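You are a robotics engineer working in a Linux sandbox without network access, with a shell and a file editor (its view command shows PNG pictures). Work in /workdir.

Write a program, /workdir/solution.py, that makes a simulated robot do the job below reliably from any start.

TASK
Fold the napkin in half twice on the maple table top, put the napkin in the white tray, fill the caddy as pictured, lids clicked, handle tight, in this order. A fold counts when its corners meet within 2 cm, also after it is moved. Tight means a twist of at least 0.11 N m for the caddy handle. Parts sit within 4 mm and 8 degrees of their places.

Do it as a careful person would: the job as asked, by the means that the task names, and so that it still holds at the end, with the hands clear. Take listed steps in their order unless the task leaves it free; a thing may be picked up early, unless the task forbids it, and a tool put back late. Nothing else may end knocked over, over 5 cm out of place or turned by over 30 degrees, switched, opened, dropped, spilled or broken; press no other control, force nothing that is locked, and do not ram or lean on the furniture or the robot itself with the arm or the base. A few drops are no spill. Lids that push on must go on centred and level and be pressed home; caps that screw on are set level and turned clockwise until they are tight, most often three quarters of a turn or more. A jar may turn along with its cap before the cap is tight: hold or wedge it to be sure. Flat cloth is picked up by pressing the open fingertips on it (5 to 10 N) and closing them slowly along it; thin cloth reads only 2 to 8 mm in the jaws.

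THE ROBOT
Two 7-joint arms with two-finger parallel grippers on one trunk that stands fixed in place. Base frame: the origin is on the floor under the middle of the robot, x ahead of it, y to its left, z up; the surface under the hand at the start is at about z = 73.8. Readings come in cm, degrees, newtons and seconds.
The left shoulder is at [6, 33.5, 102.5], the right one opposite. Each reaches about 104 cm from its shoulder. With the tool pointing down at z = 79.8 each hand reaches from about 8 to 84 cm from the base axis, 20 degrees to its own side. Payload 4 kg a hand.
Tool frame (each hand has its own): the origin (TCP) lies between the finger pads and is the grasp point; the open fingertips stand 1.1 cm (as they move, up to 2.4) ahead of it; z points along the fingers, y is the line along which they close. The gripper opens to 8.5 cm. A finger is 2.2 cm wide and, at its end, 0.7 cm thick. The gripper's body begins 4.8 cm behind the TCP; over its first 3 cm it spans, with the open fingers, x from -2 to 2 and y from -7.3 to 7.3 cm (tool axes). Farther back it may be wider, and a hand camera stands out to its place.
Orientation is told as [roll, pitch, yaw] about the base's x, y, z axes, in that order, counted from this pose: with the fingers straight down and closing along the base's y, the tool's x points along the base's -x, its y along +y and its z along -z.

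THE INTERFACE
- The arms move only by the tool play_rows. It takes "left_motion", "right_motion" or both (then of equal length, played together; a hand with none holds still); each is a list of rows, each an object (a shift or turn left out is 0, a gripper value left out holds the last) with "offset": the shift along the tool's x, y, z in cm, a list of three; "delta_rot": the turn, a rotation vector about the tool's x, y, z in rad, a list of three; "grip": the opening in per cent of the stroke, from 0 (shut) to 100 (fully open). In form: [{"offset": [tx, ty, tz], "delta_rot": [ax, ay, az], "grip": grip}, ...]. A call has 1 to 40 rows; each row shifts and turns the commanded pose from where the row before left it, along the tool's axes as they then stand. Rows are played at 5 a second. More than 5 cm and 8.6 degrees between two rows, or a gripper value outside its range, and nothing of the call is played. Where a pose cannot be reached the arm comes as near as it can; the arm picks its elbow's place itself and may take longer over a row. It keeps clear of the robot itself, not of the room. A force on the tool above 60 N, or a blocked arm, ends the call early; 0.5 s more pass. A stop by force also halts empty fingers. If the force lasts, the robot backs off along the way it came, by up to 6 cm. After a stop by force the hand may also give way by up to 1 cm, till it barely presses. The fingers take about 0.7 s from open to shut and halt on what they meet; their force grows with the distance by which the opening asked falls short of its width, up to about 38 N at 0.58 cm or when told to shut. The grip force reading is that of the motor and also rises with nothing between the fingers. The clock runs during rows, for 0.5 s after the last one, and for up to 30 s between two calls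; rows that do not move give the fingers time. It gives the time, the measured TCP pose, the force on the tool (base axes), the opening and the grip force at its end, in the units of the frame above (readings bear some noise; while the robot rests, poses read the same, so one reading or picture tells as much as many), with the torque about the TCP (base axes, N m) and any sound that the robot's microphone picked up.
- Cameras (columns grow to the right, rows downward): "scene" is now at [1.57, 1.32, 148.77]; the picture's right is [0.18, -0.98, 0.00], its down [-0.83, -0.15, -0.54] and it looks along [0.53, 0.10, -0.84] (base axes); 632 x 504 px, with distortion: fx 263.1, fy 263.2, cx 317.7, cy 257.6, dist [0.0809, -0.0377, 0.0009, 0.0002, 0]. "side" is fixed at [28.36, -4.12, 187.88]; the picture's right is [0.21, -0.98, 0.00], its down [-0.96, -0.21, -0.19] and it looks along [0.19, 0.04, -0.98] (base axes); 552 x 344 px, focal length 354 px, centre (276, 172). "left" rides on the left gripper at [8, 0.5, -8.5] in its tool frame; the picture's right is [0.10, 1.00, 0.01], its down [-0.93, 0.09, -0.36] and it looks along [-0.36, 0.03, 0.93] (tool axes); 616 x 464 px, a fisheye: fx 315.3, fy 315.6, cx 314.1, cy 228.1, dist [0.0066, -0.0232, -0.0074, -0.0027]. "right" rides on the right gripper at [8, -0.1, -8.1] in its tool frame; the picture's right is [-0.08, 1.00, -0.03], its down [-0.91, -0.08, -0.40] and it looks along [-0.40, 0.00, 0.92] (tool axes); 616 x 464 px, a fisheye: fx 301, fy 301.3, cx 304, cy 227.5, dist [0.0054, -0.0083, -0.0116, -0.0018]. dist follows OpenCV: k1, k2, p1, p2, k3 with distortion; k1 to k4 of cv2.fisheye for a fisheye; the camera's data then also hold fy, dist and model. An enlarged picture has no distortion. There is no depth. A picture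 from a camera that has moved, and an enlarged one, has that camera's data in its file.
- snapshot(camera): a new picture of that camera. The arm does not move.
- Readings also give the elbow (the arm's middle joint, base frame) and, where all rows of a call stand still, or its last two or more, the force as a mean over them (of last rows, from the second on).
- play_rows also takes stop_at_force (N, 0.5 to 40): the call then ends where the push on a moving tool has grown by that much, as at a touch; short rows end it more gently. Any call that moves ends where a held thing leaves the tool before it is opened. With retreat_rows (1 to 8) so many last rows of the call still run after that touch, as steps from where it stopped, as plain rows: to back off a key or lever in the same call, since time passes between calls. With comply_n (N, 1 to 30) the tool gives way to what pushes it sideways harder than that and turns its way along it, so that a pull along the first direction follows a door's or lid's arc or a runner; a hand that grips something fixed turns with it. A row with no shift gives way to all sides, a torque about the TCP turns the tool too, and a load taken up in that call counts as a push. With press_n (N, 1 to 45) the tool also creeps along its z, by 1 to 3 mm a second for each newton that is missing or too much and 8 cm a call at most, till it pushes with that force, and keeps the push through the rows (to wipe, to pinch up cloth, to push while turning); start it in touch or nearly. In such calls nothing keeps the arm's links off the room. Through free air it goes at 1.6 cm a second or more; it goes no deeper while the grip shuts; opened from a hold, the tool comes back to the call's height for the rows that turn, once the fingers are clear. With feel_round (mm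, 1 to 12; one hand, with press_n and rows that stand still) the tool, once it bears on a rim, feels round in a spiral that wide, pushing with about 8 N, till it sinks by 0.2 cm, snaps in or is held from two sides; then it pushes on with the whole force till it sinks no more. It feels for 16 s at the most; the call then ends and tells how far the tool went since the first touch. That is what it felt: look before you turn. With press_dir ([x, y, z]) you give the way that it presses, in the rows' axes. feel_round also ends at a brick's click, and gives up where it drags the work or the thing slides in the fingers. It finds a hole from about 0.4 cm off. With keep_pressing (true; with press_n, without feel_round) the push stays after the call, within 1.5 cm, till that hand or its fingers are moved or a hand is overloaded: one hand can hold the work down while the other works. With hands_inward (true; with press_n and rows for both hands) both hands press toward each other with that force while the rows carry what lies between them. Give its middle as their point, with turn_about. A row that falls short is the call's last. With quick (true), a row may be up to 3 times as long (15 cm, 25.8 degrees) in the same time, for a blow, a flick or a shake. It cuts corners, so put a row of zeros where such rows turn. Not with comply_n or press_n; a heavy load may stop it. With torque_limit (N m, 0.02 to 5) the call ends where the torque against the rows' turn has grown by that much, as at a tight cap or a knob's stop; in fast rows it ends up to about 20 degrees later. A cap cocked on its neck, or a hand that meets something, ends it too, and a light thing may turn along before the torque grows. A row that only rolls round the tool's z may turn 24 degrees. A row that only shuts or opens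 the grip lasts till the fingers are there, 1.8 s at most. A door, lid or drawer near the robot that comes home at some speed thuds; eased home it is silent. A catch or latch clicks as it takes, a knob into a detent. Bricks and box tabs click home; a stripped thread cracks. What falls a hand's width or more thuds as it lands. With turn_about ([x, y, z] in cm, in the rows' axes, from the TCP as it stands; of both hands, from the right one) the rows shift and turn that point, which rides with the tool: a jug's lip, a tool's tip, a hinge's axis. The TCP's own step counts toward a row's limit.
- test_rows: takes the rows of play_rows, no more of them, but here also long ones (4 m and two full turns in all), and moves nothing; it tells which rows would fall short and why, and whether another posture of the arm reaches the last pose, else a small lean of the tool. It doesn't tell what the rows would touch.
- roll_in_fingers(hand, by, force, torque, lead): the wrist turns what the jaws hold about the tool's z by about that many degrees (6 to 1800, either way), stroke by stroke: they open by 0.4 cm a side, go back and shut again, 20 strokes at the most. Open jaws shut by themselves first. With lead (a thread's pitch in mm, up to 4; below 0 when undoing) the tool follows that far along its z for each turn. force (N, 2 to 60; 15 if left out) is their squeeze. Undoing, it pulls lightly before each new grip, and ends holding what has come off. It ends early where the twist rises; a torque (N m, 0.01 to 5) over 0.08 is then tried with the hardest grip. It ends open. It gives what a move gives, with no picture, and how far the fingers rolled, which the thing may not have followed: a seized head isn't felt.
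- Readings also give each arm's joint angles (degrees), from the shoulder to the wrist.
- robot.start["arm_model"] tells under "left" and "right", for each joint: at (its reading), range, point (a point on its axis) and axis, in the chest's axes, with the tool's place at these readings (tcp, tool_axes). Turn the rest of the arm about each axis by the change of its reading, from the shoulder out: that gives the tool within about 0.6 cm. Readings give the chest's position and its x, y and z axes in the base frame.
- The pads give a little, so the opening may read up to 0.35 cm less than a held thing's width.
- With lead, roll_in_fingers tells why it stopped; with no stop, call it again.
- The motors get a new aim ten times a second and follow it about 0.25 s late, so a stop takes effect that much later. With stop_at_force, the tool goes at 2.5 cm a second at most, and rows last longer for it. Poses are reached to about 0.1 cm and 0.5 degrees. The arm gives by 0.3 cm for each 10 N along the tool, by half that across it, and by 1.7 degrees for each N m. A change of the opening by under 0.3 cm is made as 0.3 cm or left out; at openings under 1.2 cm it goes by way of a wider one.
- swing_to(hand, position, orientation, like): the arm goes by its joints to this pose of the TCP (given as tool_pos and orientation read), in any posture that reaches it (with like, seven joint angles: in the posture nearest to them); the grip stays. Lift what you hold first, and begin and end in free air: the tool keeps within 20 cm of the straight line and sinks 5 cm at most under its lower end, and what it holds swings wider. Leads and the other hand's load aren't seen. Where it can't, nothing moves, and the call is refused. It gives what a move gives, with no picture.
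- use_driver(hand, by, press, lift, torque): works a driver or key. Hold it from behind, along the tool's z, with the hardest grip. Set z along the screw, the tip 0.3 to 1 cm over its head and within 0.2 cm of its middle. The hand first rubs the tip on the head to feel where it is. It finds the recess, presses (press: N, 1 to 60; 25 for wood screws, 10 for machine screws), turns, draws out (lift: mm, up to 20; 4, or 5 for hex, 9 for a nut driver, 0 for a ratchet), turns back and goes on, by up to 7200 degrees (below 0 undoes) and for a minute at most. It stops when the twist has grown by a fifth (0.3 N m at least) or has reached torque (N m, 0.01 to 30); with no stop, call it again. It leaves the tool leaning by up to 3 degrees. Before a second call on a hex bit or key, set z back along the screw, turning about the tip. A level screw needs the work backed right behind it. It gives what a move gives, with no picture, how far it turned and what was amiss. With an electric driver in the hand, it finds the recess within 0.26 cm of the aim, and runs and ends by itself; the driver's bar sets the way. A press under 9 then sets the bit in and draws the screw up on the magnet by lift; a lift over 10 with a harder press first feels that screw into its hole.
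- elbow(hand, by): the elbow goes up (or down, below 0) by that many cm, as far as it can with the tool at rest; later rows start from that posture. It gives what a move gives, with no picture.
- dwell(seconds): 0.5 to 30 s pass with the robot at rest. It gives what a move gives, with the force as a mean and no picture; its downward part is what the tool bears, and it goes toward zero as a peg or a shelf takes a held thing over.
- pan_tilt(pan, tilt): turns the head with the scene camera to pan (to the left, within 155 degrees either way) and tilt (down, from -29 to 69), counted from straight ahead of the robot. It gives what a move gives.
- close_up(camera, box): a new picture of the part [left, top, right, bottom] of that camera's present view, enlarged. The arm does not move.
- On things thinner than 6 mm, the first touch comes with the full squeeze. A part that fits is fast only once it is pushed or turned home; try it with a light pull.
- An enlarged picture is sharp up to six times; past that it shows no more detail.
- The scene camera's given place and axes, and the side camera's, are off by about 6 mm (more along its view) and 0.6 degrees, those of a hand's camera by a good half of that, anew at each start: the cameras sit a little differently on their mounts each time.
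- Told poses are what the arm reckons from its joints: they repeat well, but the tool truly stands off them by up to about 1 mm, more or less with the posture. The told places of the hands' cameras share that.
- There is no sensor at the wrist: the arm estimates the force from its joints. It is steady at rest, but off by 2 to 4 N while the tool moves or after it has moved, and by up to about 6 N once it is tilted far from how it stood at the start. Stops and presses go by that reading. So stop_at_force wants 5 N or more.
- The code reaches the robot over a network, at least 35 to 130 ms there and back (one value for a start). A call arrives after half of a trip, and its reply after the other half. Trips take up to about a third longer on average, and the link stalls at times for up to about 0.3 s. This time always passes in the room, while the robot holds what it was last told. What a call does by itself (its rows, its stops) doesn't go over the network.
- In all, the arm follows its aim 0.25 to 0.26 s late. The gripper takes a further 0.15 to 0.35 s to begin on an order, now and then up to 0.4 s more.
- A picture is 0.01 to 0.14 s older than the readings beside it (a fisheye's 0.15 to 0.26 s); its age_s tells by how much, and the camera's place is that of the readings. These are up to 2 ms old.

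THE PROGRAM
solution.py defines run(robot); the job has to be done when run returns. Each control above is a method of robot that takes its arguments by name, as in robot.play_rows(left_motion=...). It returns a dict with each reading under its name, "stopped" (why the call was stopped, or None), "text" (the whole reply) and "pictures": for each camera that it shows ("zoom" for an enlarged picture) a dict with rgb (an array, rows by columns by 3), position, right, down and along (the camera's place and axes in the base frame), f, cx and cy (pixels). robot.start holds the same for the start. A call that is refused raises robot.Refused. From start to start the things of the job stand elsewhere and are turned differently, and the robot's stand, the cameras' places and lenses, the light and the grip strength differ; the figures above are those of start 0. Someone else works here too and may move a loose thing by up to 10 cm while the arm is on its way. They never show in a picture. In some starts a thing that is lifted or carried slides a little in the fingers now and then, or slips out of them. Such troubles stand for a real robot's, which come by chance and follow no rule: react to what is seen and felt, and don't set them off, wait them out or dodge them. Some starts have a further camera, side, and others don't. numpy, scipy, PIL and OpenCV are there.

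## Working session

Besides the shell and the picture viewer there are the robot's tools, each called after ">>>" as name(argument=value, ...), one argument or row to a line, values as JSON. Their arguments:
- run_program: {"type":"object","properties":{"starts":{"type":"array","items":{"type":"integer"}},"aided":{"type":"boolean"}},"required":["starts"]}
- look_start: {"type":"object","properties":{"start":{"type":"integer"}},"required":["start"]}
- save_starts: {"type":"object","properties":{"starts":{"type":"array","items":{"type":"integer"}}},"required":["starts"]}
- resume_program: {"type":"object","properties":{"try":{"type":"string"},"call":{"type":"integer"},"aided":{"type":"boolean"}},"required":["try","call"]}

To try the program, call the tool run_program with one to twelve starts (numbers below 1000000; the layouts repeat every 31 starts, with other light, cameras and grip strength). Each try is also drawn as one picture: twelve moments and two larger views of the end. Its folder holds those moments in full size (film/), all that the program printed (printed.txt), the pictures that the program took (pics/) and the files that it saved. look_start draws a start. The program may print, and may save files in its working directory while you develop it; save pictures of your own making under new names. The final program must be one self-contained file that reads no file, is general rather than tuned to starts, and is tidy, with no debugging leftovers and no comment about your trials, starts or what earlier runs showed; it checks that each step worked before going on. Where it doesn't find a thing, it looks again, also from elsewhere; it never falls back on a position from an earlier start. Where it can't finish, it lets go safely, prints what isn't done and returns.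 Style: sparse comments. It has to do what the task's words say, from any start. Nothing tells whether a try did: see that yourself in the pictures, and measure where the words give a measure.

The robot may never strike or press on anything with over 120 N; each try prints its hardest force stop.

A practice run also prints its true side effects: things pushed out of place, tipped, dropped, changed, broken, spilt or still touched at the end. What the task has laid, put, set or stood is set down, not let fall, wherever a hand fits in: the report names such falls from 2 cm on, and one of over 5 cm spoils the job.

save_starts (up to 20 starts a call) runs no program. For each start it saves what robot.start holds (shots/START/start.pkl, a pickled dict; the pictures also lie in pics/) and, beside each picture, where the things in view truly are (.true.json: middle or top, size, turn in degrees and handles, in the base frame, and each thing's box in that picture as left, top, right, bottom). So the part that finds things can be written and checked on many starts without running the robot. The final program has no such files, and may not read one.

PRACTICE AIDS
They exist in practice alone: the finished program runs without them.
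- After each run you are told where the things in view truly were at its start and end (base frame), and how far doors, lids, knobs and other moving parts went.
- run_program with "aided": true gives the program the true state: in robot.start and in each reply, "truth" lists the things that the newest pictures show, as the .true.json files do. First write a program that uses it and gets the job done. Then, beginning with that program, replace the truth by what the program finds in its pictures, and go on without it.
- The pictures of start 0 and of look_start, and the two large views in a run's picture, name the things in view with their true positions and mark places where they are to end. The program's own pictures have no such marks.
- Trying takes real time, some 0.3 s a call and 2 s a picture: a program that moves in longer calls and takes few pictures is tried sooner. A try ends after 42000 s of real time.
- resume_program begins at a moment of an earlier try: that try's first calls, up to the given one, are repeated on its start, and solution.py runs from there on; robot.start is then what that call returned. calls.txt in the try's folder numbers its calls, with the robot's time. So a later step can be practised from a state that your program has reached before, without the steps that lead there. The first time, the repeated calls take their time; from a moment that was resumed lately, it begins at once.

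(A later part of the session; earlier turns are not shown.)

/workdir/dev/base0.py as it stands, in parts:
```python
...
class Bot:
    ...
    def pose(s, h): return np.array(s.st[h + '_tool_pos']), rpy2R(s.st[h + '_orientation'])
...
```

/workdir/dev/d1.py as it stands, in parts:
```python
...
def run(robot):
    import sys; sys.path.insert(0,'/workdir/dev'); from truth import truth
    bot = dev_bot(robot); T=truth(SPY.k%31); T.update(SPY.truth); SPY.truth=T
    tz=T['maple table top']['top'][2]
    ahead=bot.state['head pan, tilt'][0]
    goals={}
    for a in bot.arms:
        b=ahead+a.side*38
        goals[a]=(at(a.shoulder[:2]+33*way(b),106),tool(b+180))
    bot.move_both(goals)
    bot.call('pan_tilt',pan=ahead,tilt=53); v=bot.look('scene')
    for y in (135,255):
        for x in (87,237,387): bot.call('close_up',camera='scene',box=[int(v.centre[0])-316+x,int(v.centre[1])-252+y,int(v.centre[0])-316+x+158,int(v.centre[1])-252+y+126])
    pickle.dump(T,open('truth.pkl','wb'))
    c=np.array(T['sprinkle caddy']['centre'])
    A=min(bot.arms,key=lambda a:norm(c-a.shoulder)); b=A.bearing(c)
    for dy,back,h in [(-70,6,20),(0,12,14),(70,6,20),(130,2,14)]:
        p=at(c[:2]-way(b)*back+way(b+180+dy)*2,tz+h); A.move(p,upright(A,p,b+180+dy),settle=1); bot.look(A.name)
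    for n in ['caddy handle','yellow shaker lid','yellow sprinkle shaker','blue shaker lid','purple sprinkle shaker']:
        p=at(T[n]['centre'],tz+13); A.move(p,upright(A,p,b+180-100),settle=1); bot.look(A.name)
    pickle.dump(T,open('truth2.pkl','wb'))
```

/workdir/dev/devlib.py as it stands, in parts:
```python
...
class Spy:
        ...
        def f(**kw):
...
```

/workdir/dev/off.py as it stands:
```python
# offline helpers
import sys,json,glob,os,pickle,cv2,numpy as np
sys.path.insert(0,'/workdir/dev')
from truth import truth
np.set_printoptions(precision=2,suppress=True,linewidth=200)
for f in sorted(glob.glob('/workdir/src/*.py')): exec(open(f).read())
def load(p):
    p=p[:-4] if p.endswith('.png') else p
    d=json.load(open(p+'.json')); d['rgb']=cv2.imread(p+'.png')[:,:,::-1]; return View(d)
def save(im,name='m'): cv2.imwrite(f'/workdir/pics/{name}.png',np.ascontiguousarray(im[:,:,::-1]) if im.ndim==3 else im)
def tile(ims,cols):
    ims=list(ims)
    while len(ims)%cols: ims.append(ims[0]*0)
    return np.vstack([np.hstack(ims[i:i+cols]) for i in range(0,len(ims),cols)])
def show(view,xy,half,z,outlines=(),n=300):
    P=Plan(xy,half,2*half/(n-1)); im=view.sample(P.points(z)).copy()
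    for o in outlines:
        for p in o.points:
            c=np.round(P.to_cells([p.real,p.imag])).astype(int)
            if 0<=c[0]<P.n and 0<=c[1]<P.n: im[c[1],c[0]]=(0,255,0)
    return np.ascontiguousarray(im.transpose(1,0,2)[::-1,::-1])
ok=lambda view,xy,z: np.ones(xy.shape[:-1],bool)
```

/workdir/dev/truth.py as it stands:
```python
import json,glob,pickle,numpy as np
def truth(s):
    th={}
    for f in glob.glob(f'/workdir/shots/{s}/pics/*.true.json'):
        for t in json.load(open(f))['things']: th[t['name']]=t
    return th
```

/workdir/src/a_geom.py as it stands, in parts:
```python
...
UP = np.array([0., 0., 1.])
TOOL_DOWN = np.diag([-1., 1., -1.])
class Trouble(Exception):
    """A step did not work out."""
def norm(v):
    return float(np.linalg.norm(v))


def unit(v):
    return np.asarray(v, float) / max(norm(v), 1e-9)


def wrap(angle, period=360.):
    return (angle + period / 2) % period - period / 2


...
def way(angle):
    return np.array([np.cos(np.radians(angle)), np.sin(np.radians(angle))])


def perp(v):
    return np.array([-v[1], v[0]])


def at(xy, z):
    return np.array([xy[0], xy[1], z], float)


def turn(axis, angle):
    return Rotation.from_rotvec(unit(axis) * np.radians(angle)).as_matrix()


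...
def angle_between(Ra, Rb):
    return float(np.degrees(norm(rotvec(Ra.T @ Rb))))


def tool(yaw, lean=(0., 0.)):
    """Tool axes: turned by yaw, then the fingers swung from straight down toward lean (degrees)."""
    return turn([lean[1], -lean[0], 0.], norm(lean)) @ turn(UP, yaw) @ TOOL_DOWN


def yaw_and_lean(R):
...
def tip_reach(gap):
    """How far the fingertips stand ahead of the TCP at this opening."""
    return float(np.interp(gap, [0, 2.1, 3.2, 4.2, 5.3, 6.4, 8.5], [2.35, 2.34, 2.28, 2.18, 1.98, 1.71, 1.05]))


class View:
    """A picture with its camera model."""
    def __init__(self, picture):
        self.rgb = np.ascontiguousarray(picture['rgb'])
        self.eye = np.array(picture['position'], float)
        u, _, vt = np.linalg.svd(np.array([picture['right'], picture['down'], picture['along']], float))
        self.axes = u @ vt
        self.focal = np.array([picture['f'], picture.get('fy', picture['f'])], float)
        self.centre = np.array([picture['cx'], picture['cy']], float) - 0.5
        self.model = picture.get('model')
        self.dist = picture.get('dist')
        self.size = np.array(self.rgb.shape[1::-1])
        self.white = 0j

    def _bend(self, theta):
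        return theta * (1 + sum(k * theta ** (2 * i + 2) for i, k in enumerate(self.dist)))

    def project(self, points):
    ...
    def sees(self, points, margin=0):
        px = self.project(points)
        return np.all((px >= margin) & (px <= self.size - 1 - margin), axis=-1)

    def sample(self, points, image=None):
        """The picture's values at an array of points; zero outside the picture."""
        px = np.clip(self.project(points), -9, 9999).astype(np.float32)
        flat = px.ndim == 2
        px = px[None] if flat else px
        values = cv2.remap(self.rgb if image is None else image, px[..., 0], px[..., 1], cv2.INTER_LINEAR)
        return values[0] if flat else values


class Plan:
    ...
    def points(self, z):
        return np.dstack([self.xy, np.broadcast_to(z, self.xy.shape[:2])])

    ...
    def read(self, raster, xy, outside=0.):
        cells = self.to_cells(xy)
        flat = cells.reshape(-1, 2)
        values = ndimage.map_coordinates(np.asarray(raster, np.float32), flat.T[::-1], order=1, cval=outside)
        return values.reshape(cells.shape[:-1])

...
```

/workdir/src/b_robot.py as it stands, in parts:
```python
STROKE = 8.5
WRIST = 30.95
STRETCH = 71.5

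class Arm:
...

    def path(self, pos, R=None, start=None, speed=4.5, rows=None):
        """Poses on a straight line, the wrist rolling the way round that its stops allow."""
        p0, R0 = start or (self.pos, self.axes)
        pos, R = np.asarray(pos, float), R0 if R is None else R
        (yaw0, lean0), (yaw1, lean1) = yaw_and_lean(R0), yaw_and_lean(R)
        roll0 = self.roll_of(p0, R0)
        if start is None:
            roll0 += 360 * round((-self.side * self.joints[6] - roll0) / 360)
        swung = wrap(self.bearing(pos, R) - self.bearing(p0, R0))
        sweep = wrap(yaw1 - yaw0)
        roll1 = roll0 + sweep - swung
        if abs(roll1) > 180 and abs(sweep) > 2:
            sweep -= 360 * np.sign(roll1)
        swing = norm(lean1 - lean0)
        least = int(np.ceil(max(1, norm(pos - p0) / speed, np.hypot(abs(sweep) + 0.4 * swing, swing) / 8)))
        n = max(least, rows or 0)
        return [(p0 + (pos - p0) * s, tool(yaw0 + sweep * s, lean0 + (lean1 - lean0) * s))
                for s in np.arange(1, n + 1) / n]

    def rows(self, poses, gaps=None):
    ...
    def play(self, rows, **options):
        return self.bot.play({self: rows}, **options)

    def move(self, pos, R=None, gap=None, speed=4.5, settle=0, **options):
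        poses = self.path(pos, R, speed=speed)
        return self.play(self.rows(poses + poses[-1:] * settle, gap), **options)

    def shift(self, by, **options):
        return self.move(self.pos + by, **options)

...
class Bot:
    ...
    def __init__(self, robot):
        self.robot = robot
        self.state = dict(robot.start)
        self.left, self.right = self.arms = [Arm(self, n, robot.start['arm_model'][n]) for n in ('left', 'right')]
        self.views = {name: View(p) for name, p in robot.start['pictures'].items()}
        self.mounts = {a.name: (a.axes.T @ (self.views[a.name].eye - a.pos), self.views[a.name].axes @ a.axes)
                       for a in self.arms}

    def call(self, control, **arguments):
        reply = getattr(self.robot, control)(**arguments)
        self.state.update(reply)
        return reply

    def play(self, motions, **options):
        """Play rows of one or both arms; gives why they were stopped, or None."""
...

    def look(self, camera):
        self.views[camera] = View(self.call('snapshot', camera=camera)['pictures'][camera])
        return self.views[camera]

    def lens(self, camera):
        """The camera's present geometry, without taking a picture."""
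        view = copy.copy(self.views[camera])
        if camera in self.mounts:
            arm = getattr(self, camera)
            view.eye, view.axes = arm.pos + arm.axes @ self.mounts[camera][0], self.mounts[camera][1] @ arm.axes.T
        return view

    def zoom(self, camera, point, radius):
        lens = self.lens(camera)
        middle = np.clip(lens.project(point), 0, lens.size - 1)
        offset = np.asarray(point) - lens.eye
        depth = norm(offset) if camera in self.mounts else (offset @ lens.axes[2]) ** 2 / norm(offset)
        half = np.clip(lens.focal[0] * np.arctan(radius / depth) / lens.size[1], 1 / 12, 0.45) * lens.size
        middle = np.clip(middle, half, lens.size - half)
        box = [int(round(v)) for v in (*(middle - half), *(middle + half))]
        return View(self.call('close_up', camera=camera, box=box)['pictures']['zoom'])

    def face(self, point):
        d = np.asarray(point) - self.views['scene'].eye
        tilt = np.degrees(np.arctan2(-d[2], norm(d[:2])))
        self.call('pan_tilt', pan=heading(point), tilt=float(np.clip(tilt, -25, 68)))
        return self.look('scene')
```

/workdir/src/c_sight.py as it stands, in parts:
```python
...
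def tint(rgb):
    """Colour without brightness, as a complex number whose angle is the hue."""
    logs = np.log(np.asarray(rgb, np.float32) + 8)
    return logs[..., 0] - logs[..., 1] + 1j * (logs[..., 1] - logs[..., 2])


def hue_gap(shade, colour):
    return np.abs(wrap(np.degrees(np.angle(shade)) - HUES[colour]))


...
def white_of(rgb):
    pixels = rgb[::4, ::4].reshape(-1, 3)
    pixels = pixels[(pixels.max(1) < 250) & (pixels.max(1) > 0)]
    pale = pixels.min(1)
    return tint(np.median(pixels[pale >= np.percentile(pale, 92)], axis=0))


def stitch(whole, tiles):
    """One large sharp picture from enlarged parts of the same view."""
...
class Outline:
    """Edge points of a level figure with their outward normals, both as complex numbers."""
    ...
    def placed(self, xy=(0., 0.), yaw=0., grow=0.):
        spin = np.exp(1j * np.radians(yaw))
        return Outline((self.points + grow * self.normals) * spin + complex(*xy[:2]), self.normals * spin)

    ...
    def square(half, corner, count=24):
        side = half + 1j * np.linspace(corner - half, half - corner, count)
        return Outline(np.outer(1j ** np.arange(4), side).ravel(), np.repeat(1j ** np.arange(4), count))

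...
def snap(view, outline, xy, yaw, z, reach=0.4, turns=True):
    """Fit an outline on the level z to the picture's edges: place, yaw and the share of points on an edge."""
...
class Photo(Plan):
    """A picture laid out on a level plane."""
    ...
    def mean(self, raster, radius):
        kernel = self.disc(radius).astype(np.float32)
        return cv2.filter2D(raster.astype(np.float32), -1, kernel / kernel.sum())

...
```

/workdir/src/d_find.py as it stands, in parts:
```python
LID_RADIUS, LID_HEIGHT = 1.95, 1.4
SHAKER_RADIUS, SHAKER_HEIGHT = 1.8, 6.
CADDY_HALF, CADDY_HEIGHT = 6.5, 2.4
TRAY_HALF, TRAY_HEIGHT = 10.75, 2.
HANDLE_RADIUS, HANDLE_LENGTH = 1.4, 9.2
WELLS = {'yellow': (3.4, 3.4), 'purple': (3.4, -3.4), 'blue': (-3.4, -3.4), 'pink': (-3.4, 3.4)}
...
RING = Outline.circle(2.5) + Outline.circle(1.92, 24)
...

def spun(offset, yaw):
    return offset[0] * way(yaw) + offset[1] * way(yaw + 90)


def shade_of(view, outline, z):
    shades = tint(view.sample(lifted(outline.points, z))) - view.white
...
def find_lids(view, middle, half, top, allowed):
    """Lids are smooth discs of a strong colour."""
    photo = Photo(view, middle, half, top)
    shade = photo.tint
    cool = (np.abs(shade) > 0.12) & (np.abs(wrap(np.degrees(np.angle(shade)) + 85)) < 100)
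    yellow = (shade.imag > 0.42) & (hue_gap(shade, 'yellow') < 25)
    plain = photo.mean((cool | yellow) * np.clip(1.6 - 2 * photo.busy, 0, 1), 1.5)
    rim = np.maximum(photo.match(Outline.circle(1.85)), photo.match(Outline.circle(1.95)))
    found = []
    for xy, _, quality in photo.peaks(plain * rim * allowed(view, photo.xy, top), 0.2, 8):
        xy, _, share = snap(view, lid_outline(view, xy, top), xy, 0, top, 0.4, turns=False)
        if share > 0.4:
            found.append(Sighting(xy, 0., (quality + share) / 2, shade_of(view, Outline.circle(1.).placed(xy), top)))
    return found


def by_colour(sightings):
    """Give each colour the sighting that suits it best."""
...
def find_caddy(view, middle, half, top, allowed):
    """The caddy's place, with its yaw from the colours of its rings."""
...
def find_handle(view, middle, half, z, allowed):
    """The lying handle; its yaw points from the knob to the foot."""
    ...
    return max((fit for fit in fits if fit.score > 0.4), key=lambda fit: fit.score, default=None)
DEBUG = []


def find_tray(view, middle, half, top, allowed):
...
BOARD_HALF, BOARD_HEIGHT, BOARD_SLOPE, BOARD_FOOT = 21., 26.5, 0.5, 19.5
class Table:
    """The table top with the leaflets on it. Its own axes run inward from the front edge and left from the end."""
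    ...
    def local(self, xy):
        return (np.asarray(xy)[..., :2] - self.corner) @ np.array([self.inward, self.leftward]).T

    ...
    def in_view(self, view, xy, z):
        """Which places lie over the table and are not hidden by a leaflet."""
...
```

```bash
cd /workdir && python3 - <<'E'
p='/workdir/src/a_geom.py'; s=open(p).read()
s=s.replace('''    """Tool axes: turned by yaw, then the fingers swung from straight down toward lean (degrees)."""
    return turn([lean[1], -lean[0], 0.], norm(lean)) @ turn(UP, yaw) @ TOOL_DOWN
''','''    """Tool axes: turned by yaw, then the fingers swung from straight down toward lean (degrees)."""
    swing = Rotation.from_rotvec(np.radians(lean) @ [[0, -1, 0], [1, 0, 0]])
    return (swing * Rotation.from_rotvec(np.multiply.outer(np.radians(yaw), UP))).as_matrix() @ TOOL_DOWN
''')
s=s.replace('''    def _bend(self''','''    def remounted(self, error, frame):
        """The same picture from a camera shifted (cm) and turned (degrees) along the rows of frame."""
        view = copy.copy(self)
        view.eye = self.eye + error[:3] @ frame
        view.axes = self.axes @ Rotation.from_rotvec(np.radians(error[3:]) @ frame).as_matrix().T
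        return view

    def _bend(self''')
s=s.replace('''    def sample(self, points, image=None):''','''    def sample(self, points):''').replace("self.rgb if image is None else image","self.rgb")
s=s.replace("def perp(v):","def spun(offset, yaw):\n    return offset[0] * way(yaw) + offset[1] * way(yaw + 90)\n\n\ndef perp(v):")
open(p,'w').write(s)
p='/workdir/src/d_find.py'; s=open(p).read()
s=s.replace("def spun(offset, yaw):\n    return offset[0] * way(yaw) + offset[1] * way(yaw + 90)\n\n\n","")
s=s.replace("DEBUG = []\n","")
s='\n'.join(l for l in s.split('\n') if 'DEBUG' not in l)
s=s.replace("yellow = (shade.imag > 0.42) & (hue_gap(shade, 'yellow') < 25)","yellow = (shade.imag > max(0.42, view.wood.imag + 0.12)) & (hue_gap(shade, 'yellow') < 25)")
open(p,'w').write(s)
p='/workdir/src/a_geom.py'; s=open(p).read()
s=s.replace("self.white = 0j","self.white = self.wood = 0j")
open(p,'w').write(s)
p='/workdir/src/b_robot.py'; s=open(p).read()
a=s.index('    def look(self, camera)')
s=s[:a]+'''    def look(self, camera):
        self.views[camera] = View(self.call('snapshot', camera=camera)['pictures'][camera])
        return self.corrected(camera, self.views[camera])

    def corrected(self, camera, view):
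        view = view.remounted(self.errors[camera], self.lens(camera).axes)
        view.white, view.wood = self.whites[camera], self.wood
        return view

    def lens(self, camera):
        """The camera's present geometry as told, without taking a picture."""
        view = copy.copy(self.views[camera])
        if camera in self.mounts:
            arm = getattr(self, camera)
            view.eye, view.axes = arm.pos + arm.axes @ self.mounts[camera][0], self.mounts[camera][1] @ arm.axes.T
        return view

    def enlarge(self, camera, middle, share):
        size = self.views[camera].size
        half = size * share / 2
        middle = np.clip(middle, half, size - half)
        box = [int(round(v)) for v in (*(middle - half), *(middle + half))]
        return self.corrected(camera, View(self.call('close_up', camera=camera, box=box)['pictures']['zoom']))

    def zoom(self, camera, point, radius):
        lens = self.lens(camera)
        offset = np.asarray(point) - lens.eye
        depth = norm(offset) if camera in self.mounts else (offset @ lens.axes[2]) ** 2 / norm(offset)
        share = np.clip(2 * lens.focal[0] * np.arctan(radius / depth) / lens.size[1], 1 / 6, 0.9)
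        return self.enlarge(camera, lens.project(point), share)

    def panorama(self):
        whole, share = self.look('scene'), 0.27
        middles = np.array(list(itertools.product((-1.5, -0.5, 0.5, 1.5), (0.5, -0.5)))) * 0.88 * share * whole.size
        return stitch(whole, [self.enlarge('scene', whole.centre + middle, share) for middle in middles])
'''
s=s.replace('''                       for a in self.arms}
''','''                       for a in self.arms}
        self.errors = {camera: np.zeros(6) for camera in self.views}
        self.whites = {camera: 0j for camera in self.views}
        self.wood = 0j
''')
s=s.replace("STRETCH = 71.5","STRETCH = 72.")
s=s.replace('''    def path(self, pos''','''    def strain(self, pos, axes, yaws):
        """How awkward each of many poses is for the arm."""
        wrists = pos - WRIST * axes[..., 2] - self.shoulder
        stretch = np.linalg.norm(wrists, axis=-1)
        roll = np.abs(wrap(yaws - np.degrees(np.arctan2(wrists[..., 1], wrists[..., 0])) - self.side * 174))
        return (5 * np.maximum(0, stretch - 70) + 60 * np.maximum(0, stretch - STRETCH)
                + 8 * np.maximum(0, 32 - stretch) + 2 * np.maximum(0, roll - 130) + 0.03 * roll)

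    def within_reach(self, pos, R):
        """The nearest pose on the same level that the arm reaches."""
        wrist = pos - WRIST * R[:, 2] - self.shoulder
        far = norm(wrist[:2])
        return pos - at(unit(wrist[:2]) * max(0., far - np.sqrt(STRETCH ** 2 - wrist[2] ** 2)), 0)

    def path(self, pos''')
open(p,'w').write(s)
E
cat > src/e_site.py <<'E'


ROUGH_TABLE_HEIGHT = 74.
HANDLE = ('handle', 'wooden')
PARTS = [HANDLE] + [(kind, colour) for kind in ('shaker', 'lid') for colour in HUES]
RADII = {'handle': HANDLE_RADIUS, 'shaker': SHAKER_RADIUS, 'lid': LID_RADIUS}
HEIGHTS = {'handle': 2 * HANDLE_RADIUS, 'shaker': SHAKER_HEIGHT, 'lid': LID_HEIGHT}
FINDERS = {'shaker': find_shakers, 'lid': find_lids}

Stance = collections.namedtuple('Stance', 'cost pos axes')


def hand_balls(gap):
    """The hand as balls in the tool frame: x, y, z and radius."""
    reach, pad = tip_reach(gap), gap / 2
    finger = [(x, pad + 0.4 + 0.1 * z, reach - z, 0.45) for x in (-0.7, 0.7) for z in (0.45, 1.3, 2.2)]
    finger += [(0, pad + 0.8, reach - 3.4, 1.1), (0, pad + 1.5, reach - 5.2, 1.6), (0, 3.2 + pad / 2, -6.3, 2.)]
    half = np.array(finger + [(0, 1.6, -6.6, 2.)])
    body = [(0, 0, -12, 4.3), (0, 0, -18, 4.8), (0, 0, -24, 4.8), (0, 0, -30, 5.5), (-4.8, 0, -12.5, 2.2)]
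    camera = [(8.6, 0, -9.7, 2.2), (6, 0, -12, 1.5), (5.5, 0, -18, 4.2)]
    return np.vstack([half, half * [1, -1, 1, 1], body, camera])


def part_posts(kind, xy, yaw):
    steps = (-3.4, 0, 3.4) if kind == 'handle' else (0,)
    return [(*(xy + s * way(yaw)), RADII[kind] + 0.3 * bool(s), HEIGHTS[kind]) for s in steps]


def tilted(yaws, tilts):
    """All these yaws with all these leans about the line along which the fingers close."""
    yaws, tilts = (np.ravel(v).astype(float) for v in np.meshgrid(yaws, tilts))
    return yaws, (way(yaws) * tilts).T


class Site:
    """What stands where on the table, and how the hands get about between it."""

    def __init__(self, bot):
        self.bot = bot
        self.ahead = bot.state['head pan, tilt'][0]
        self.table = self.caddy = self.tray = self.heap = self.scene = self.arm = None
        self.parts = {}
        self.fitted = {}

    def level(self, height):
        return self.table.z + height

    def well(self, colour):
        return self.caddy.xy + spun(WELLS[colour], self.caddy.yaw)

    def posts(self, skip=()):
        """Everything on the table as upright cylinders: x, y, radius and height."""
        posts = [post for name, part in self.parts.items() if name not in skip
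                 for post in part_posts(name[0], part.xy, part.yaw)]
        posts += [(*(self.caddy.xy if name == HANDLE else self.well(name[1])), RADII[name[0]], top)
                  for name, top in self.fitted.items() if name not in skip]
        if 'caddy' not in skip:
            posts += [(*(self.caddy.xy + spun(offset, self.caddy.yaw)), 1.7, CADDY_HEIGHT)
                      for offset in itertools.product(np.linspace(-5.1, 5.1, 5), repeat=2)]
        if 'tray' not in skip:
            rim = Outline.square(TRAY_HALF - 0.6, 0.3, 14).placed(self.tray.xy, self.tray.yaw)
            posts += [(p.real, p.imag, 0.8, TRAY_HEIGHT) for p in rim.points]
        if 'napkin' not in skip and self.heap is not None:
            posts += self.heap
        return np.array(posts)

    def room(self, centres, radii, skip=()):
        """The distance from each ball to the nearest thing on the table."""
        heights = centres[..., 2] - self.table.z
        room = np.full(heights.shape, 30.)
        posts = self.posts(skip)
        flat = centres.reshape(-1, 3)[:, :2]
        posts = posts[np.all((posts[:, :2] > flat.min(0) - 10) & (posts[:, :2] < flat.max(0) + 10), axis=1)]
        for x, y, radius, top in posts:
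            aside, above = np.hypot(centres[..., 0] - x, centres[..., 1] - y) - radius, heights - top
            room = np.minimum(room, np.hypot(np.maximum(aside, 0), np.maximum(above, 0))
                              + np.minimum(np.maximum(aside, above), 0))
        for foot, yaw in self.table.boards:
            behind, across = ((centres[..., :2] - foot) @ way(yaw + a) for a in (0, 90))
            beyond = np.array([(BOARD_SLOPE * heights - behind - 0.5) * 0.89, behind - BOARD_FOOT,
                               np.abs(across) - BOARD_HALF - 0.5, heights - BOARD_HEIGHT])
            room = np.minimum(room, np.linalg.norm(np.maximum(beyond, 0), axis=0) + np.minimum(beyond.max(0), 0))
        return room - radii

    def clearance(self, pos, axes, gap, skip=(), load=()):
        """The room that the hand and its load have at each of many poses."""
        balls = np.vstack([hand_balls(gap), *load])
        centres = pos[:, None] + np.einsum('nij,mj->nmi', axes, balls[:, :3])
        over_table = np.where(balls[:, 2] < -4, centres[..., 2] - balls[:, 3] - self.table.z, 30)
        return np.minimum(self.room(centres, balls[:, 3], skip), over_table).min(1)

    def stances(self, arm, point, depth, yaws, leans, gap, skip=()):
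        """Poses that have the point this deep along the fingers, each with a cost for strain and lack of room."""
        axes = tool(yaws, leans)
        pos = point - axes[..., 2] * depth
        room = self.clearance(pos, axes, gap, skip)
        cost = (arm.strain(pos, axes, yaws) + 0.6 * np.linalg.norm(leans, axis=1)
                + 80 * np.maximum(0, 0.5 - room) + 5 * np.maximum(0, 2 - room))
        return [Stance(*stance) for stance in zip(cost, pos, axes)]

    def stance(self, *arguments, **options):
        return min(self.stances(*arguments, **options), key=lambda stance: stance.cost)

    def route(self, arm, pos, R, gap=None, skip=(), load=()):
        """Poses that lead up, across and down to a pose, no higher than the things between demand."""
        widest = max(arm.gap, gap or 0)
        for z in min(arm.pos[2], pos[2]) + np.arange(0, 42, 1.5):
            first = arm.within_reach(at(arm.pos, max(z, arm.pos[2])), arm.axes)
            last = arm.within_reach(at(pos, max(z, pos[2])), R)
            across = arm.path(last, R, start=(first, arm.axes), speed=1.5)
            room = self.clearance(*map(np.array, zip(*across)), widest, skip, load)
            if room.min() > 1:
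                break
        poses = arm.path(first) if norm(first - arm.pos) > 0.1 else []
        poses += poses[-1:] + arm.path(last, R, start=(first, arm.axes), speed=3.5 if len(load) else 4.5)
        return poses + (poses[-1:] + arm.path(pos, R, start=poses[-1]) if norm(last - pos) > 0.1 else [])

    def travel(self, arm, pos, R, gap=None, skip=(), load=()):
        for _ in range(2):
            poses = self.route(arm, pos, R, gap, skip, load)
            stopped = arm.play(arm.rows(poses + poses[-1:], gap))
            if stopped and len(load):
                raise Trouble(stopped)
            if norm(arm.pos - pos) < 0.6 and angle_between(arm.axes, R) < 2.5:
                return
            self.unwind(arm, pos, R)
        raise Trouble(f'the {arm.name} hand does not reach its place')

    def unwind(self, arm, pos, R):
        """Take up a fresh posture high above a pose."""
        arm.move(arm.within_reach(at(arm.pos, max(arm.pos[2], self.level(30))), arm.axes))
        try:
            arm.swing(arm.within_reach(at(pos, max(pos[2], self.level(34))), R), R)
        except self.bot.robot.Refused:
            pass

    def parking(self, arm):
        bearing = arm.side * 38 + self.ahead * (1.5 if arm.side * self.ahead > 0 else 0.5)
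        return at(arm.shoulder[:2] + 35 * way(bearing), ROUGH_TABLE_HEIGHT + 33), tool(bearing + 180)

    def park(self, *arms):
        """Take the hands out of the head camera's view."""
        motions = {}
        for arm in arms or self.bot.arms:
            pos, R = self.parking(arm)
            if norm(arm.pos - pos) > 2:
                motions[arm] = arm.rows(self.route(arm, pos, R) if self.tray else arm.path(pos, R))
        if motions:
            self.bot.play(motions)

    def explore(self):
        """Find the table, the caddy and the tray, turning the head where they are not in view."""
        straight = self.ahead
        for pan in (0, -30, 30, -60, 60):
            self.ahead = straight + pan
            self.park()
            self.bot.call('pan_tilt', pan=self.ahead, tilt=53)
            self.scene = view = self.bot.panorama()
            self.bot.whites['scene'] = view.white = white_of(view.rgb)
            self.table = Table(view, ROUGH_TABLE_HEIGHT)
            self.bot.wood = view.wood = self.table.wood
            if self.take_stock():
                self.arm = min(self.bot.arms, key=lambda arm: norm(self.caddy.xy - arm.shoulder[:2]) + 8 * arm.side)
                return
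        raise Trouble('the caddy and the tray are not to be seen')

    def survey(self):
        self.park()
        self.scene = self.bot.panorama()
        self.take_stock()

    def take_stock(self):
        view, table = self.scene, self.table
        caddy = find_caddy(view, table.spot(28, 35), 42, self.level(CADDY_HEIGHT), table.in_view) or self.caddy
        tray = find_tray(view, table.spot(28, 70), 48, self.level(TRAY_HEIGHT), table.in_view) or self.tray
        if not (caddy and tray):
            return False
        self.caddy, self.tray, self.parts = caddy, tray, {}
        middle = table.spot(28, table.local(caddy.xy)[1] + 10)
        for kind, find in FINDERS.items():
            seen = by_colour(find(view, middle, 42, self.level(HEIGHTS[kind]), self.unclaimed))
            self.parts.update({(kind, colour): part for colour, part in seen.items() if (kind, colour) not in self.fitted})
        handle = HANDLE not in self.fitted and find_handle(view, middle, 42, self.level(HANDLE_RADIUS), self.unclaimed)
        if handle:
            self.parts[HANDLE] = handle
        return True

    def unclaimed(self, view, xy, z, skip=()):
        """Which places on a level are in view and do not show a thing that is known already."""
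        free = self.table.in_view(view, xy, z)
        claims = [(self.caddy.xy, CADDY_HALF, CADDY_HEIGHT), (self.tray.xy, TRAY_HALF, TRAY_HEIGHT)]
        claims += [(part.xy, 1.7, height) for name, part in self.parts.items() if name not in skip and name != HANDLE
                   for height in np.arange(HEIGHTS[name[0]], 0, -1.4)]
        claims += [(self.well(name[1]), 1.7, height) for name, top in self.fitted.items() if name != HANDLE
                   for height in (top, top - 2)]
        for middle, radius, height in claims:
            seen_at = view.eye[:2] + (middle - view.eye[:2]) * (view.eye[2] - z) / (view.eye[2] - self.level(height))
            free &= np.linalg.norm(xy - seen_at, axis=-1) > radius
        return free & (self.table.local(xy)[..., 1] < self.table.local(self.tray.xy)[1] + 5)

    def feel_table(self):
        """Find the table's height by touching a bare spot beside the caddy."""
        arm, table = self.arm, self.table
        photo = Photo(self.scene, self.caddy.xy, 30, table.z, 0.25)
        bare = photo.mean(np.abs(photo.tint - table.wood) < 0.16, 4.5)[::6, ::6]
        spots = photo.xy[::6, ::6]
        room = np.minimum(self.room(np.dstack([spots, np.full(bare.shape, table.z)]), 0.), table.local(spots).min(2))
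        worth = (60 * bare + 3 * np.minimum(room, 7) - 0.1 * np.linalg.norm(spots - table.spot(16, 36), axis=2)
                 - np.maximum(0, np.abs(np.linalg.norm(spots - arm.shoulder[:2], axis=2) - 50) - 16))
        spot = spots[np.unravel_index(worth.argmax(), worth.shape)]
        _, pos, R = self.stance(arm, at(spot, table.z), tip_reach(0), *tilted(range(0, 360, 15), [0]), 0)
        self.travel(arm, pos + 9 * UP, R, 0)
        arm.move(pos + 4 * UP, R)
        if not arm.move(pos - 4 * UP, R, speed=0.4, stop_at_force=6):
            raise Trouble('the table top was not felt')
        table.z = arm.tip[2]
        arm.shift(5 * UP)

    def landmarks(self, view):
        """Where a picture shows the rings and the round parts."""
        marks = {}
        caddy = find_caddy(view, self.caddy.xy, 12, self.level(CADDY_HEIGHT), within(self.caddy.xy, 3))
        for colour in WELLS if caddy else ():
            marks['ring', colour] = snap(view, RING, caddy.xy + spun(WELLS[colour], caddy.yaw), 0,
                                         self.level(CADDY_HEIGHT), 0.2, turns=False)
        for name, part in self.parts.items():
            top = self.level(HEIGHTS[name[0]])
            if name != HANDLE and view.sees(at(part.xy, top), 40):
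                for seen in FINDERS[name[0]](view, part.xy, 6, top, within(part.xy, 2.5))[:1]:
                    marks[name] = seen[:3]
        return {name: view.project(at(xy, self.level(HEIGHTS.get(name[0], CADDY_HEIGHT))))
                for name, (xy, _, share) in marks.items() if share > 0.7}

    def calibrate(self):
        """Look at the caddy from several sides and find how the cameras truly sit on their mounts."""
        arm, bot = self.arm, self.bot
        crowd = np.mean([self.caddy.xy] + [part.xy for part in self.parts.values()], axis=0)
        shots = [(0, self.scene, self.landmarks(self.scene))]
        for roll, height, share in ((-100, 20, 0.6), (-40, 11, 0.), (20, 22, 1.), (100, 13, 0.2)):
            point = at(self.caddy.xy + share * (crowd - self.caddy.xy), self.level(height))
            outward = arm.bearing(point)
            yaws, tilts = np.meshgrid(outward + 180 + roll + np.array([-15, 0, 15]), np.arange(0, 31, 5))
            _, pos, R = self.stance(arm, point, 0, yaws.ravel(), np.outer(tilts, way(outward)), STROKE)
            self.travel(arm, pos, R, STROKE)
            view = bot.look(arm.name)
            if len(shots) == 1:
                bot.whites[arm.name] = view.white = self.cast_of(view)
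            shots.append((1, view, self.landmarks(view)))
        errors = adjust_mounts(shots, self.caddy, self.parts, self.table.z)
        bot.errors['scene'], bot.errors[arm.name] = errors
        self.scene = self.scene.remounted(errors[0], self.scene.axes)
        self.table = Table(self.scene, self.table.z)
        self.take_stock()

    def cast_of(self, view):
        """A camera's colour cast, from how it shows the bare wood."""
        photo = Photo(self.scene, view.eye, 14, self.table.z, 0.5)
        rgb = view.sample(photo.points(self.table.z))
        shades = tint(rgb[(np.abs(photo.tint - self.table.wood) < 0.1) & (rgb.max(2) < 250) & (rgb.max(2) > 70)])
        return np.median(shades.real) + 1j * np.median(shades.imag) - self.table.wood if len(shades) else 0j


def within(middle, radius):
    return lambda view, xy, z: np.linalg.norm(xy - middle[:2], axis=-1) < radius


def adjust_mounts(shots, caddy, parts, table):
    """The mounting errors of the head's and the hand's camera that make all pictures agree."""
    names = [name for name in parts if name != HANDLE]

    def misses(guess):
        places = {('ring', colour): at(guess[12:14] + spun(well, guess[14]), table + CADDY_HEIGHT)
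                  for colour, well in WELLS.items()}
        places.update({name: at(xy, table + HEIGHTS[name[0]]) for name, xy in zip(names, guess[15:].reshape(-1, 2))})
        result = [guess[:12] / np.repeat([0.7, 0.6, 0.4, 0.35], 3)]
        for camera, view, marks in shots:
            view = view.remounted(guess[6 * camera:6 * camera + 6], view.axes)
            result += [(view.project(places[name]) - pixel) / 0.6 for name, pixel in marks.items()]
        return np.concatenate(result)

    guess = np.concatenate([np.zeros(12), caddy.xy, [caddy.yaw]] + [parts[name].xy for name in names])
    for loss in ('soft_l1', 'cauchy'):
        guess = optimize.least_squares(misses, guess, loss=loss, f_scale=2.5).x
    log('calib', guess[:12], 'rms', np.sqrt(np.mean(misses(guess)[12:] ** 2)) * 0.6, [len(s[2]) for s in shots])  # DEV
    return guess[:6], guess[6:12]
E
python3 - <<'E'
p='/workdir/src/b_robot.py'; s=open(p).read()
s=s.replace('''        if start is None:
            roll0 += 360''','''        if angle_between(R0, self.axes) < 20:
            roll0 += 360''')
open(p,'w').write(s)
E
cat > dev/p4.py <<'E'
exec(open('/workdir/dev/off.py').read())
log=print
for s in (2,19,22,23,25,29):
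    T=pickle.load(open(f'runs/027_start{s}/truth.pkl','rb')); t=T['maple table top']; tz=t['top'][2]
    v=stitch(load(f'runs/027_start{s}/pics/004_scene'),[load(f'runs/027_start{s}/pics/{i:03d}_zoom') for i in range(5,11)])
    v.white=white_of(v.rgb)
    S=Site.__new__(Site); S.scene=v; S.table=Table(v,tz); v.wood=S.table.wood; S.fitted={}; S.caddy=S.tray=None; S.take_stock()
    fs=sorted(f for f in glob.glob(f'runs/027_start{s}/pics/*.png') if ('right' in f or 'left' in f) and '000_' not in f)
    hv=[load(f) for f in fs]; w=S.cast_of(hv[0])
    for h in hv: h.white=w; h.wood=v.wood
    e=adjust_mounts([(0,v,S.landmarks(v))]+[(1,h,S.landmarks(h)) for h in hv[:4]],S.caddy,S.parts,tz)
    S.scene=v.remounted(e[0],v.axes); S.take_stock()
    nm=lambda n:'caddy handle' if n==HANDLE else n[1]+(' sprinkle shaker' if n[0]=='shaker' else ' shaker lid')
    print(s,np.round(w,2),len(S.parts),'scene err',np.array([norm(p.xy-T[nm(n)]['centre'][:2]) for n,p in S.parts.items()]),'tray',S.tray.xy-T['white tray']['centre'][:2])
    r=[]
    for h,n in zip(hv[5:],[('lid','yellow'),('shaker','yellow'),('lid','blue'),('shaker','purple')]):
        h=h.remounted(e[1],h.axes); f=FINDERS[n[0]](h,S.parts[n].xy,6,tz+HEIGHTS[n[0]],within(S.parts[n].xy,2.5))
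        r.append(f and (f[0].xy-T[nm(n)]['centre'][:2],round(f[0].score,2)))
    print('   hand',*r)
E
python3 dev/p4.py
```

```text
calib [ 0.07  0.45 -0.81 -0.22 -0.12 -0.33  0.02  0.3   0.35 -0.22  0.06  0.33] rms 0.23211777918580767 [11, 9, 8, 11, 9]
2 (0.05+0.1j) 9 scene err [0.04 0.03 0.03 0.07 0.04 0.03 0.04 0.06 0.04] tray [-0.09 -0.18]
   hand (array([-0.01, -0.01]), 0.93) (array([-0.03, -0.05]), 0.94) (array([ 0.01, -0.03]), 0.93) (array([ 0.02, -0.07]), 0.96)
calib [-0.24  0.52 -0.68  0.03 -0.33  0.66  0.05  0.14  0.26 -0.05 -0.06 -0.43] rms 0.12301554308132934 [11, 8, 7, 9, 10]
19 0.16j 8 scene err [0.04 0.08 0.06 0.07 0.1  0.06 0.07 0.02] tray [-0.14 -0.03]
   hand (array([-0.03,  0.03]), 0.88) (array([ 0.01, -0.04]), 0.94) (array([-0.09,  0.01]), 0.87) (array([0.02, 0.06]), 0.94)
calib [ 0.07 -0.12  0.2   0.35  0.11 -0.5  -0.04 -0.2   0.34  0.17  0.01  0.28] rms 0.3166482645775768 [12, 9, 8, 12, 9]
22 (-0.01+0.05j) 9 scene err [0.1  0.16 0.12 0.09 0.14 0.13 0.15 0.11 0.17] tray [ 0.1  -0.02]
   hand (array([-0.09, -0.02]), 0.89) (array([ 0.03, -0.06]), 0.94) (array([0.02, 0.02]), 0.96) (array([-0.01, -0.06]), 0.96)
calib [ 0.53 -0.14 -0.12  0.24 -0.04  0.28  0.31  0.01  0.11  0.23 -0.   -0.35] rms 0.15890603580741217 [11, 7, 8, 10, 7]
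23 (0.11+0.04j) 9 scene err [0.09 0.14 0.12 0.17 0.12 0.1  0.   0.08 0.05] tray [-0.15 -0.04]
   hand (array([-0.01,  0.02]), 0.77) (array([0.04, 0.01]), 0.96) (array([ 0.02, -0.02]), 0.84) (array([-0.05, -0.05]), 0.94)
calib [ 0.76 -0.07  0.39 -0.2  -0.16 -0.98 -0.18  0.   -0.07  0.09  0.97 -0.86] rms 0.36294687249251883 [12, 9, 7, 11, 8]
25 (-0.03+0.08j) 9 scene err [0.18 0.34 0.26 0.18 0.36 0.36 0.25 0.32 0.54] tray [-0.9  -0.03]
   hand (array([-0.07, -0.06]), 0.92) (array([-0.16, -0.03]), 0.92) (array([-0.07, -0.05]), 0.9) (array([-0.06,  0.02]), 0.95)
calib [-0.44 -0.13  0.37 -0.31  0.03  0.48  0.01 -0.01 -0.42  0.11  0.02 -0.08] rms 0.14792039261236375 [12, 8, 4, 9, 7]
29 (0.04+0.05j) 9 scene err [0.1  0.07 0.07 0.04 0.08 0.09 0.18 0.08 0.02] tray [-0.31  0.08]
   hand (array([-0.07,  0.03]), 0.83) (array([-0.08, -0.  ]), 0.95) (array([-0.04,  0.05]), 0.85) (array([-0.07,  0.02]), 0.96)
```

```bash
cd /workdir && cat dev/c5.py; grep -v '#' runs/026_start0/log.txt | cut -c1-170 | head -30; grep '#' runs/026_start0/log.txt | tail -8 | cut -c1-220
```

```text
def run(robot):
    bot = dev_bot(robot); L,A=bot.arms; T=SPY.truth
    tz=T['maple table top']['top'][2]
    c=np.array(T['sprinkle caddy']['centre'])
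    def st(tag):
        tq=bot.state['right_ft_torque'][2]; txt=bot.state['text']
        bot.look('right'); log('ST',tag,'tq',tq,'F',A.force[2],'z %.2f yaw %.0f'%(A.pos[2],yaw_and_lean(A.axes)[0]),'g',A.gap,T['caddy handle']['foot_top_z'][0],'h',T['caddy handle']['yaw'],'c',T['sprinkle caddy']['yaw'],txt[txt.rfind(']')+1:].replace('\n','|'))
    def back():
        n=int(np.ceil(abs(160-A.joints[6])/23))
        A.play([{'delta_rot':[0,0,np.radians((A.joints[6]-160)/n)],'grip':47}]*n)
    A.move(at(c,88),tool(90)); back(); A.move(at(c,84.8)); A.grip(0)
    for i in range(14):
        A.play([{'delta_rot':[0,0,np.radians(5)]}]*4); st('free')
        if abs(T['sprinkle caddy']['yaw']-76)>8: break
    A.grip(4); back(); A.grip(0)
    for f in (0,4,8):
        tq=[]
        for i in range(8):
            A.play([{}]*2+[{'delta_rot':[0,0,np.radians(1.5)]}]*2,**({'press_n':f} if f else {})); tq.append(bot.state['right_ft_torque'][2])
        st((f,tq))
    A.grip(4); c=np.array(T['sprinkle caddy']['centre']); A.move(at(c,84.8))
    a=min((T['sprinkle caddy']['yaw']+90*k for k in range(4)),key=lambda a:abs(wrap(a-135))); u=way(a)
    R=tool(a+180+180,-u*45); tip=at(c[:2]+u*6,tz+2.4+0.8); p=tip-R[:,2]*2.35
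    L.move(p+[0,0,12],R,gap=0); L.move(p+[0,0,0.6]); L.play([{}]*8,press_n=14,press_dir=(R.T@-UP).tolist(),keep_pressing=True)
    for tq in (0.15,0.25,0.5):
        bot.call('roll_in_fingers',hand='right',by=120,force=15,torque=tq,lead=1.0); st(('roll',tq,L.force))
ST free tq 0.12 F 0.1 z 84.71 yaw -21 g 2.67 76.2 h 145.0 c 76.0 
ST free tq 0.01 F -0.9 z 84.71 yaw -41 g 2.67 76.2 h 125.0 c 76.0 
ST free tq -0.06 F 0.0 z 84.72 yaw -61 g 2.67 76.2 h 105.0 c 76.0 
ST free tq -0.03 F -0.2 z 84.71 yaw -81 g 2.67 76.2 h 85.0 c 76.0 
ST free tq 0.0 F 0.4 z 84.71 yaw -101 g 2.67 76.2 h 65.0 c 75.0 
ST free tq 0.01 F -1.0 z 84.70 yaw -121 g 2.67 76.2 h 45.0 c 75.0 
ST free tq -0.05 F 0.0 z 84.70 yaw -141 g 2.67 76.2 h 25.0 c 75.0 
ST free tq -0.02 F -0.8 z 84.68 yaw -161 g 2.67 76.2 h 5.0 c 75.0 
ST free tq 0.03 F -0.4 z 84.68 yaw 179 g 2.67 76.2 h -15.0 c 73.0 
ST free tq 0.03 F -0.3 z 84.68 yaw 159 g 2.67 76.2 h -35.0 c 65.0 
ST (0, [0.12, 0.17, 0.15, 0.01, 0.07, 0.13, 0.15, 0.14]) tq 0.14 F 0.3 z 84.72 yaw -12 g 2.67 76.2 h -57.0 c 45.0 
ST (4, [0.2, 0.28, 0.31, 0.27, 0.51, 0.28, 0.41, 0.52]) tq 0.52 F 3.4 z 84.61 yaw -35 g 2.75 76.2 h -69.0 c 33.0 
ST (8, [0.39, 0.26, 0.28, 0.11, 0.08, 0.13, 0.4, 0.45]) tq 0.45 F 6.8 z 84.37 yaw -59 g 2.73 76.2 h -69.0 c 33.0 
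ST ('roll', 0.15, array([-1. ,  1.2,  6. ])) tq -0.04 F -6.1 z 80.85 yaw -59 g 4.0 76.2 h -72.0 c 27.0 |fingers rolled: 0.0|strokes: 2|stopped: the twist at the wrist ros
ST ('roll', 0.25, array([1.6, 2.8, 3.2])) tq 0.01 F -1.7 z 80.71 yaw -66 g 4.64 76.2 h -80.0 c 20.0 |fingers rolled: 2.0|strokes: 2|stopped: the twist at the wrist rose t
ST ('roll', 0.5, array([0.4, 2. , 1.3])) tq -0.12 F -0.6 z 81.05 yaw 173 g 4.76 76.2 h 161.0 c -98.0 |fingers rolled: 120.0|strokes: 2
  #59 play_rows  r1.2 t358.4 L [62.08, -8.19, 80.98] [-0.8, 47.3, 122.6] F[-4.1, 5.2, 25.1] g0.0 j[4, 59, -38, 97, -14, -9, 57] 
  #60 play_rows {'press_n': 14, 'press_dir': [-0.7071067811865476, 4.2814342699578916e-16, 0.7071067811865475], 'keep_pressing': True} r2.1 t360.6 L [62.03, -8.11, 82.7] [-0.2, 46.8, 123.0] F[-1.0, 4.0, 18.8] g0.0 j[5, 5
  #61 roll_in_fingers {'by': 120, 'force': 15, 'torque': 0.15, 'lead': 1.0} r13.5 t373.4 R [66.32, -14.76, 80.85] [0.1, -2.1, -59.2] F[0.2, -0.1, -6.1] g4.0 j[-4, 69, -62, 60, 60, 78, 73] the twist at the wrist rose to t
  #62 snapshot {'camera': 'right'} r0.9 t  
  #63 roll_in_fingers {'by': 120, 'force': 15, 'torque': 0.25, 'lead': 1.0} r14.9 t386.1 R [66.35, -14.89, 80.71] [0.0, -2.3, -66.4] F[0.6, 2.3, -1.7] g4.64 j[-4, 69, -60, 60, 58, 78, 67] the twist at the wrist rose to t
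  #64 snapshot {'camera': 'right'} r0.7 t  
  #65 roll_in_fingers {'by': 120, 'force': 15, 'torque': 0.5, 'lead': 1.0} r11.6 t394.7 R [65.96, -15.32, 81.05] [2.1, 1.2, 173.5] F[-0.2, 0.2, -0.6] g4.76 j[10, 56, -16, 62, 18, 64, -34] 
  #66 snapshot {'camera': 'right'} r0.9 t  
```

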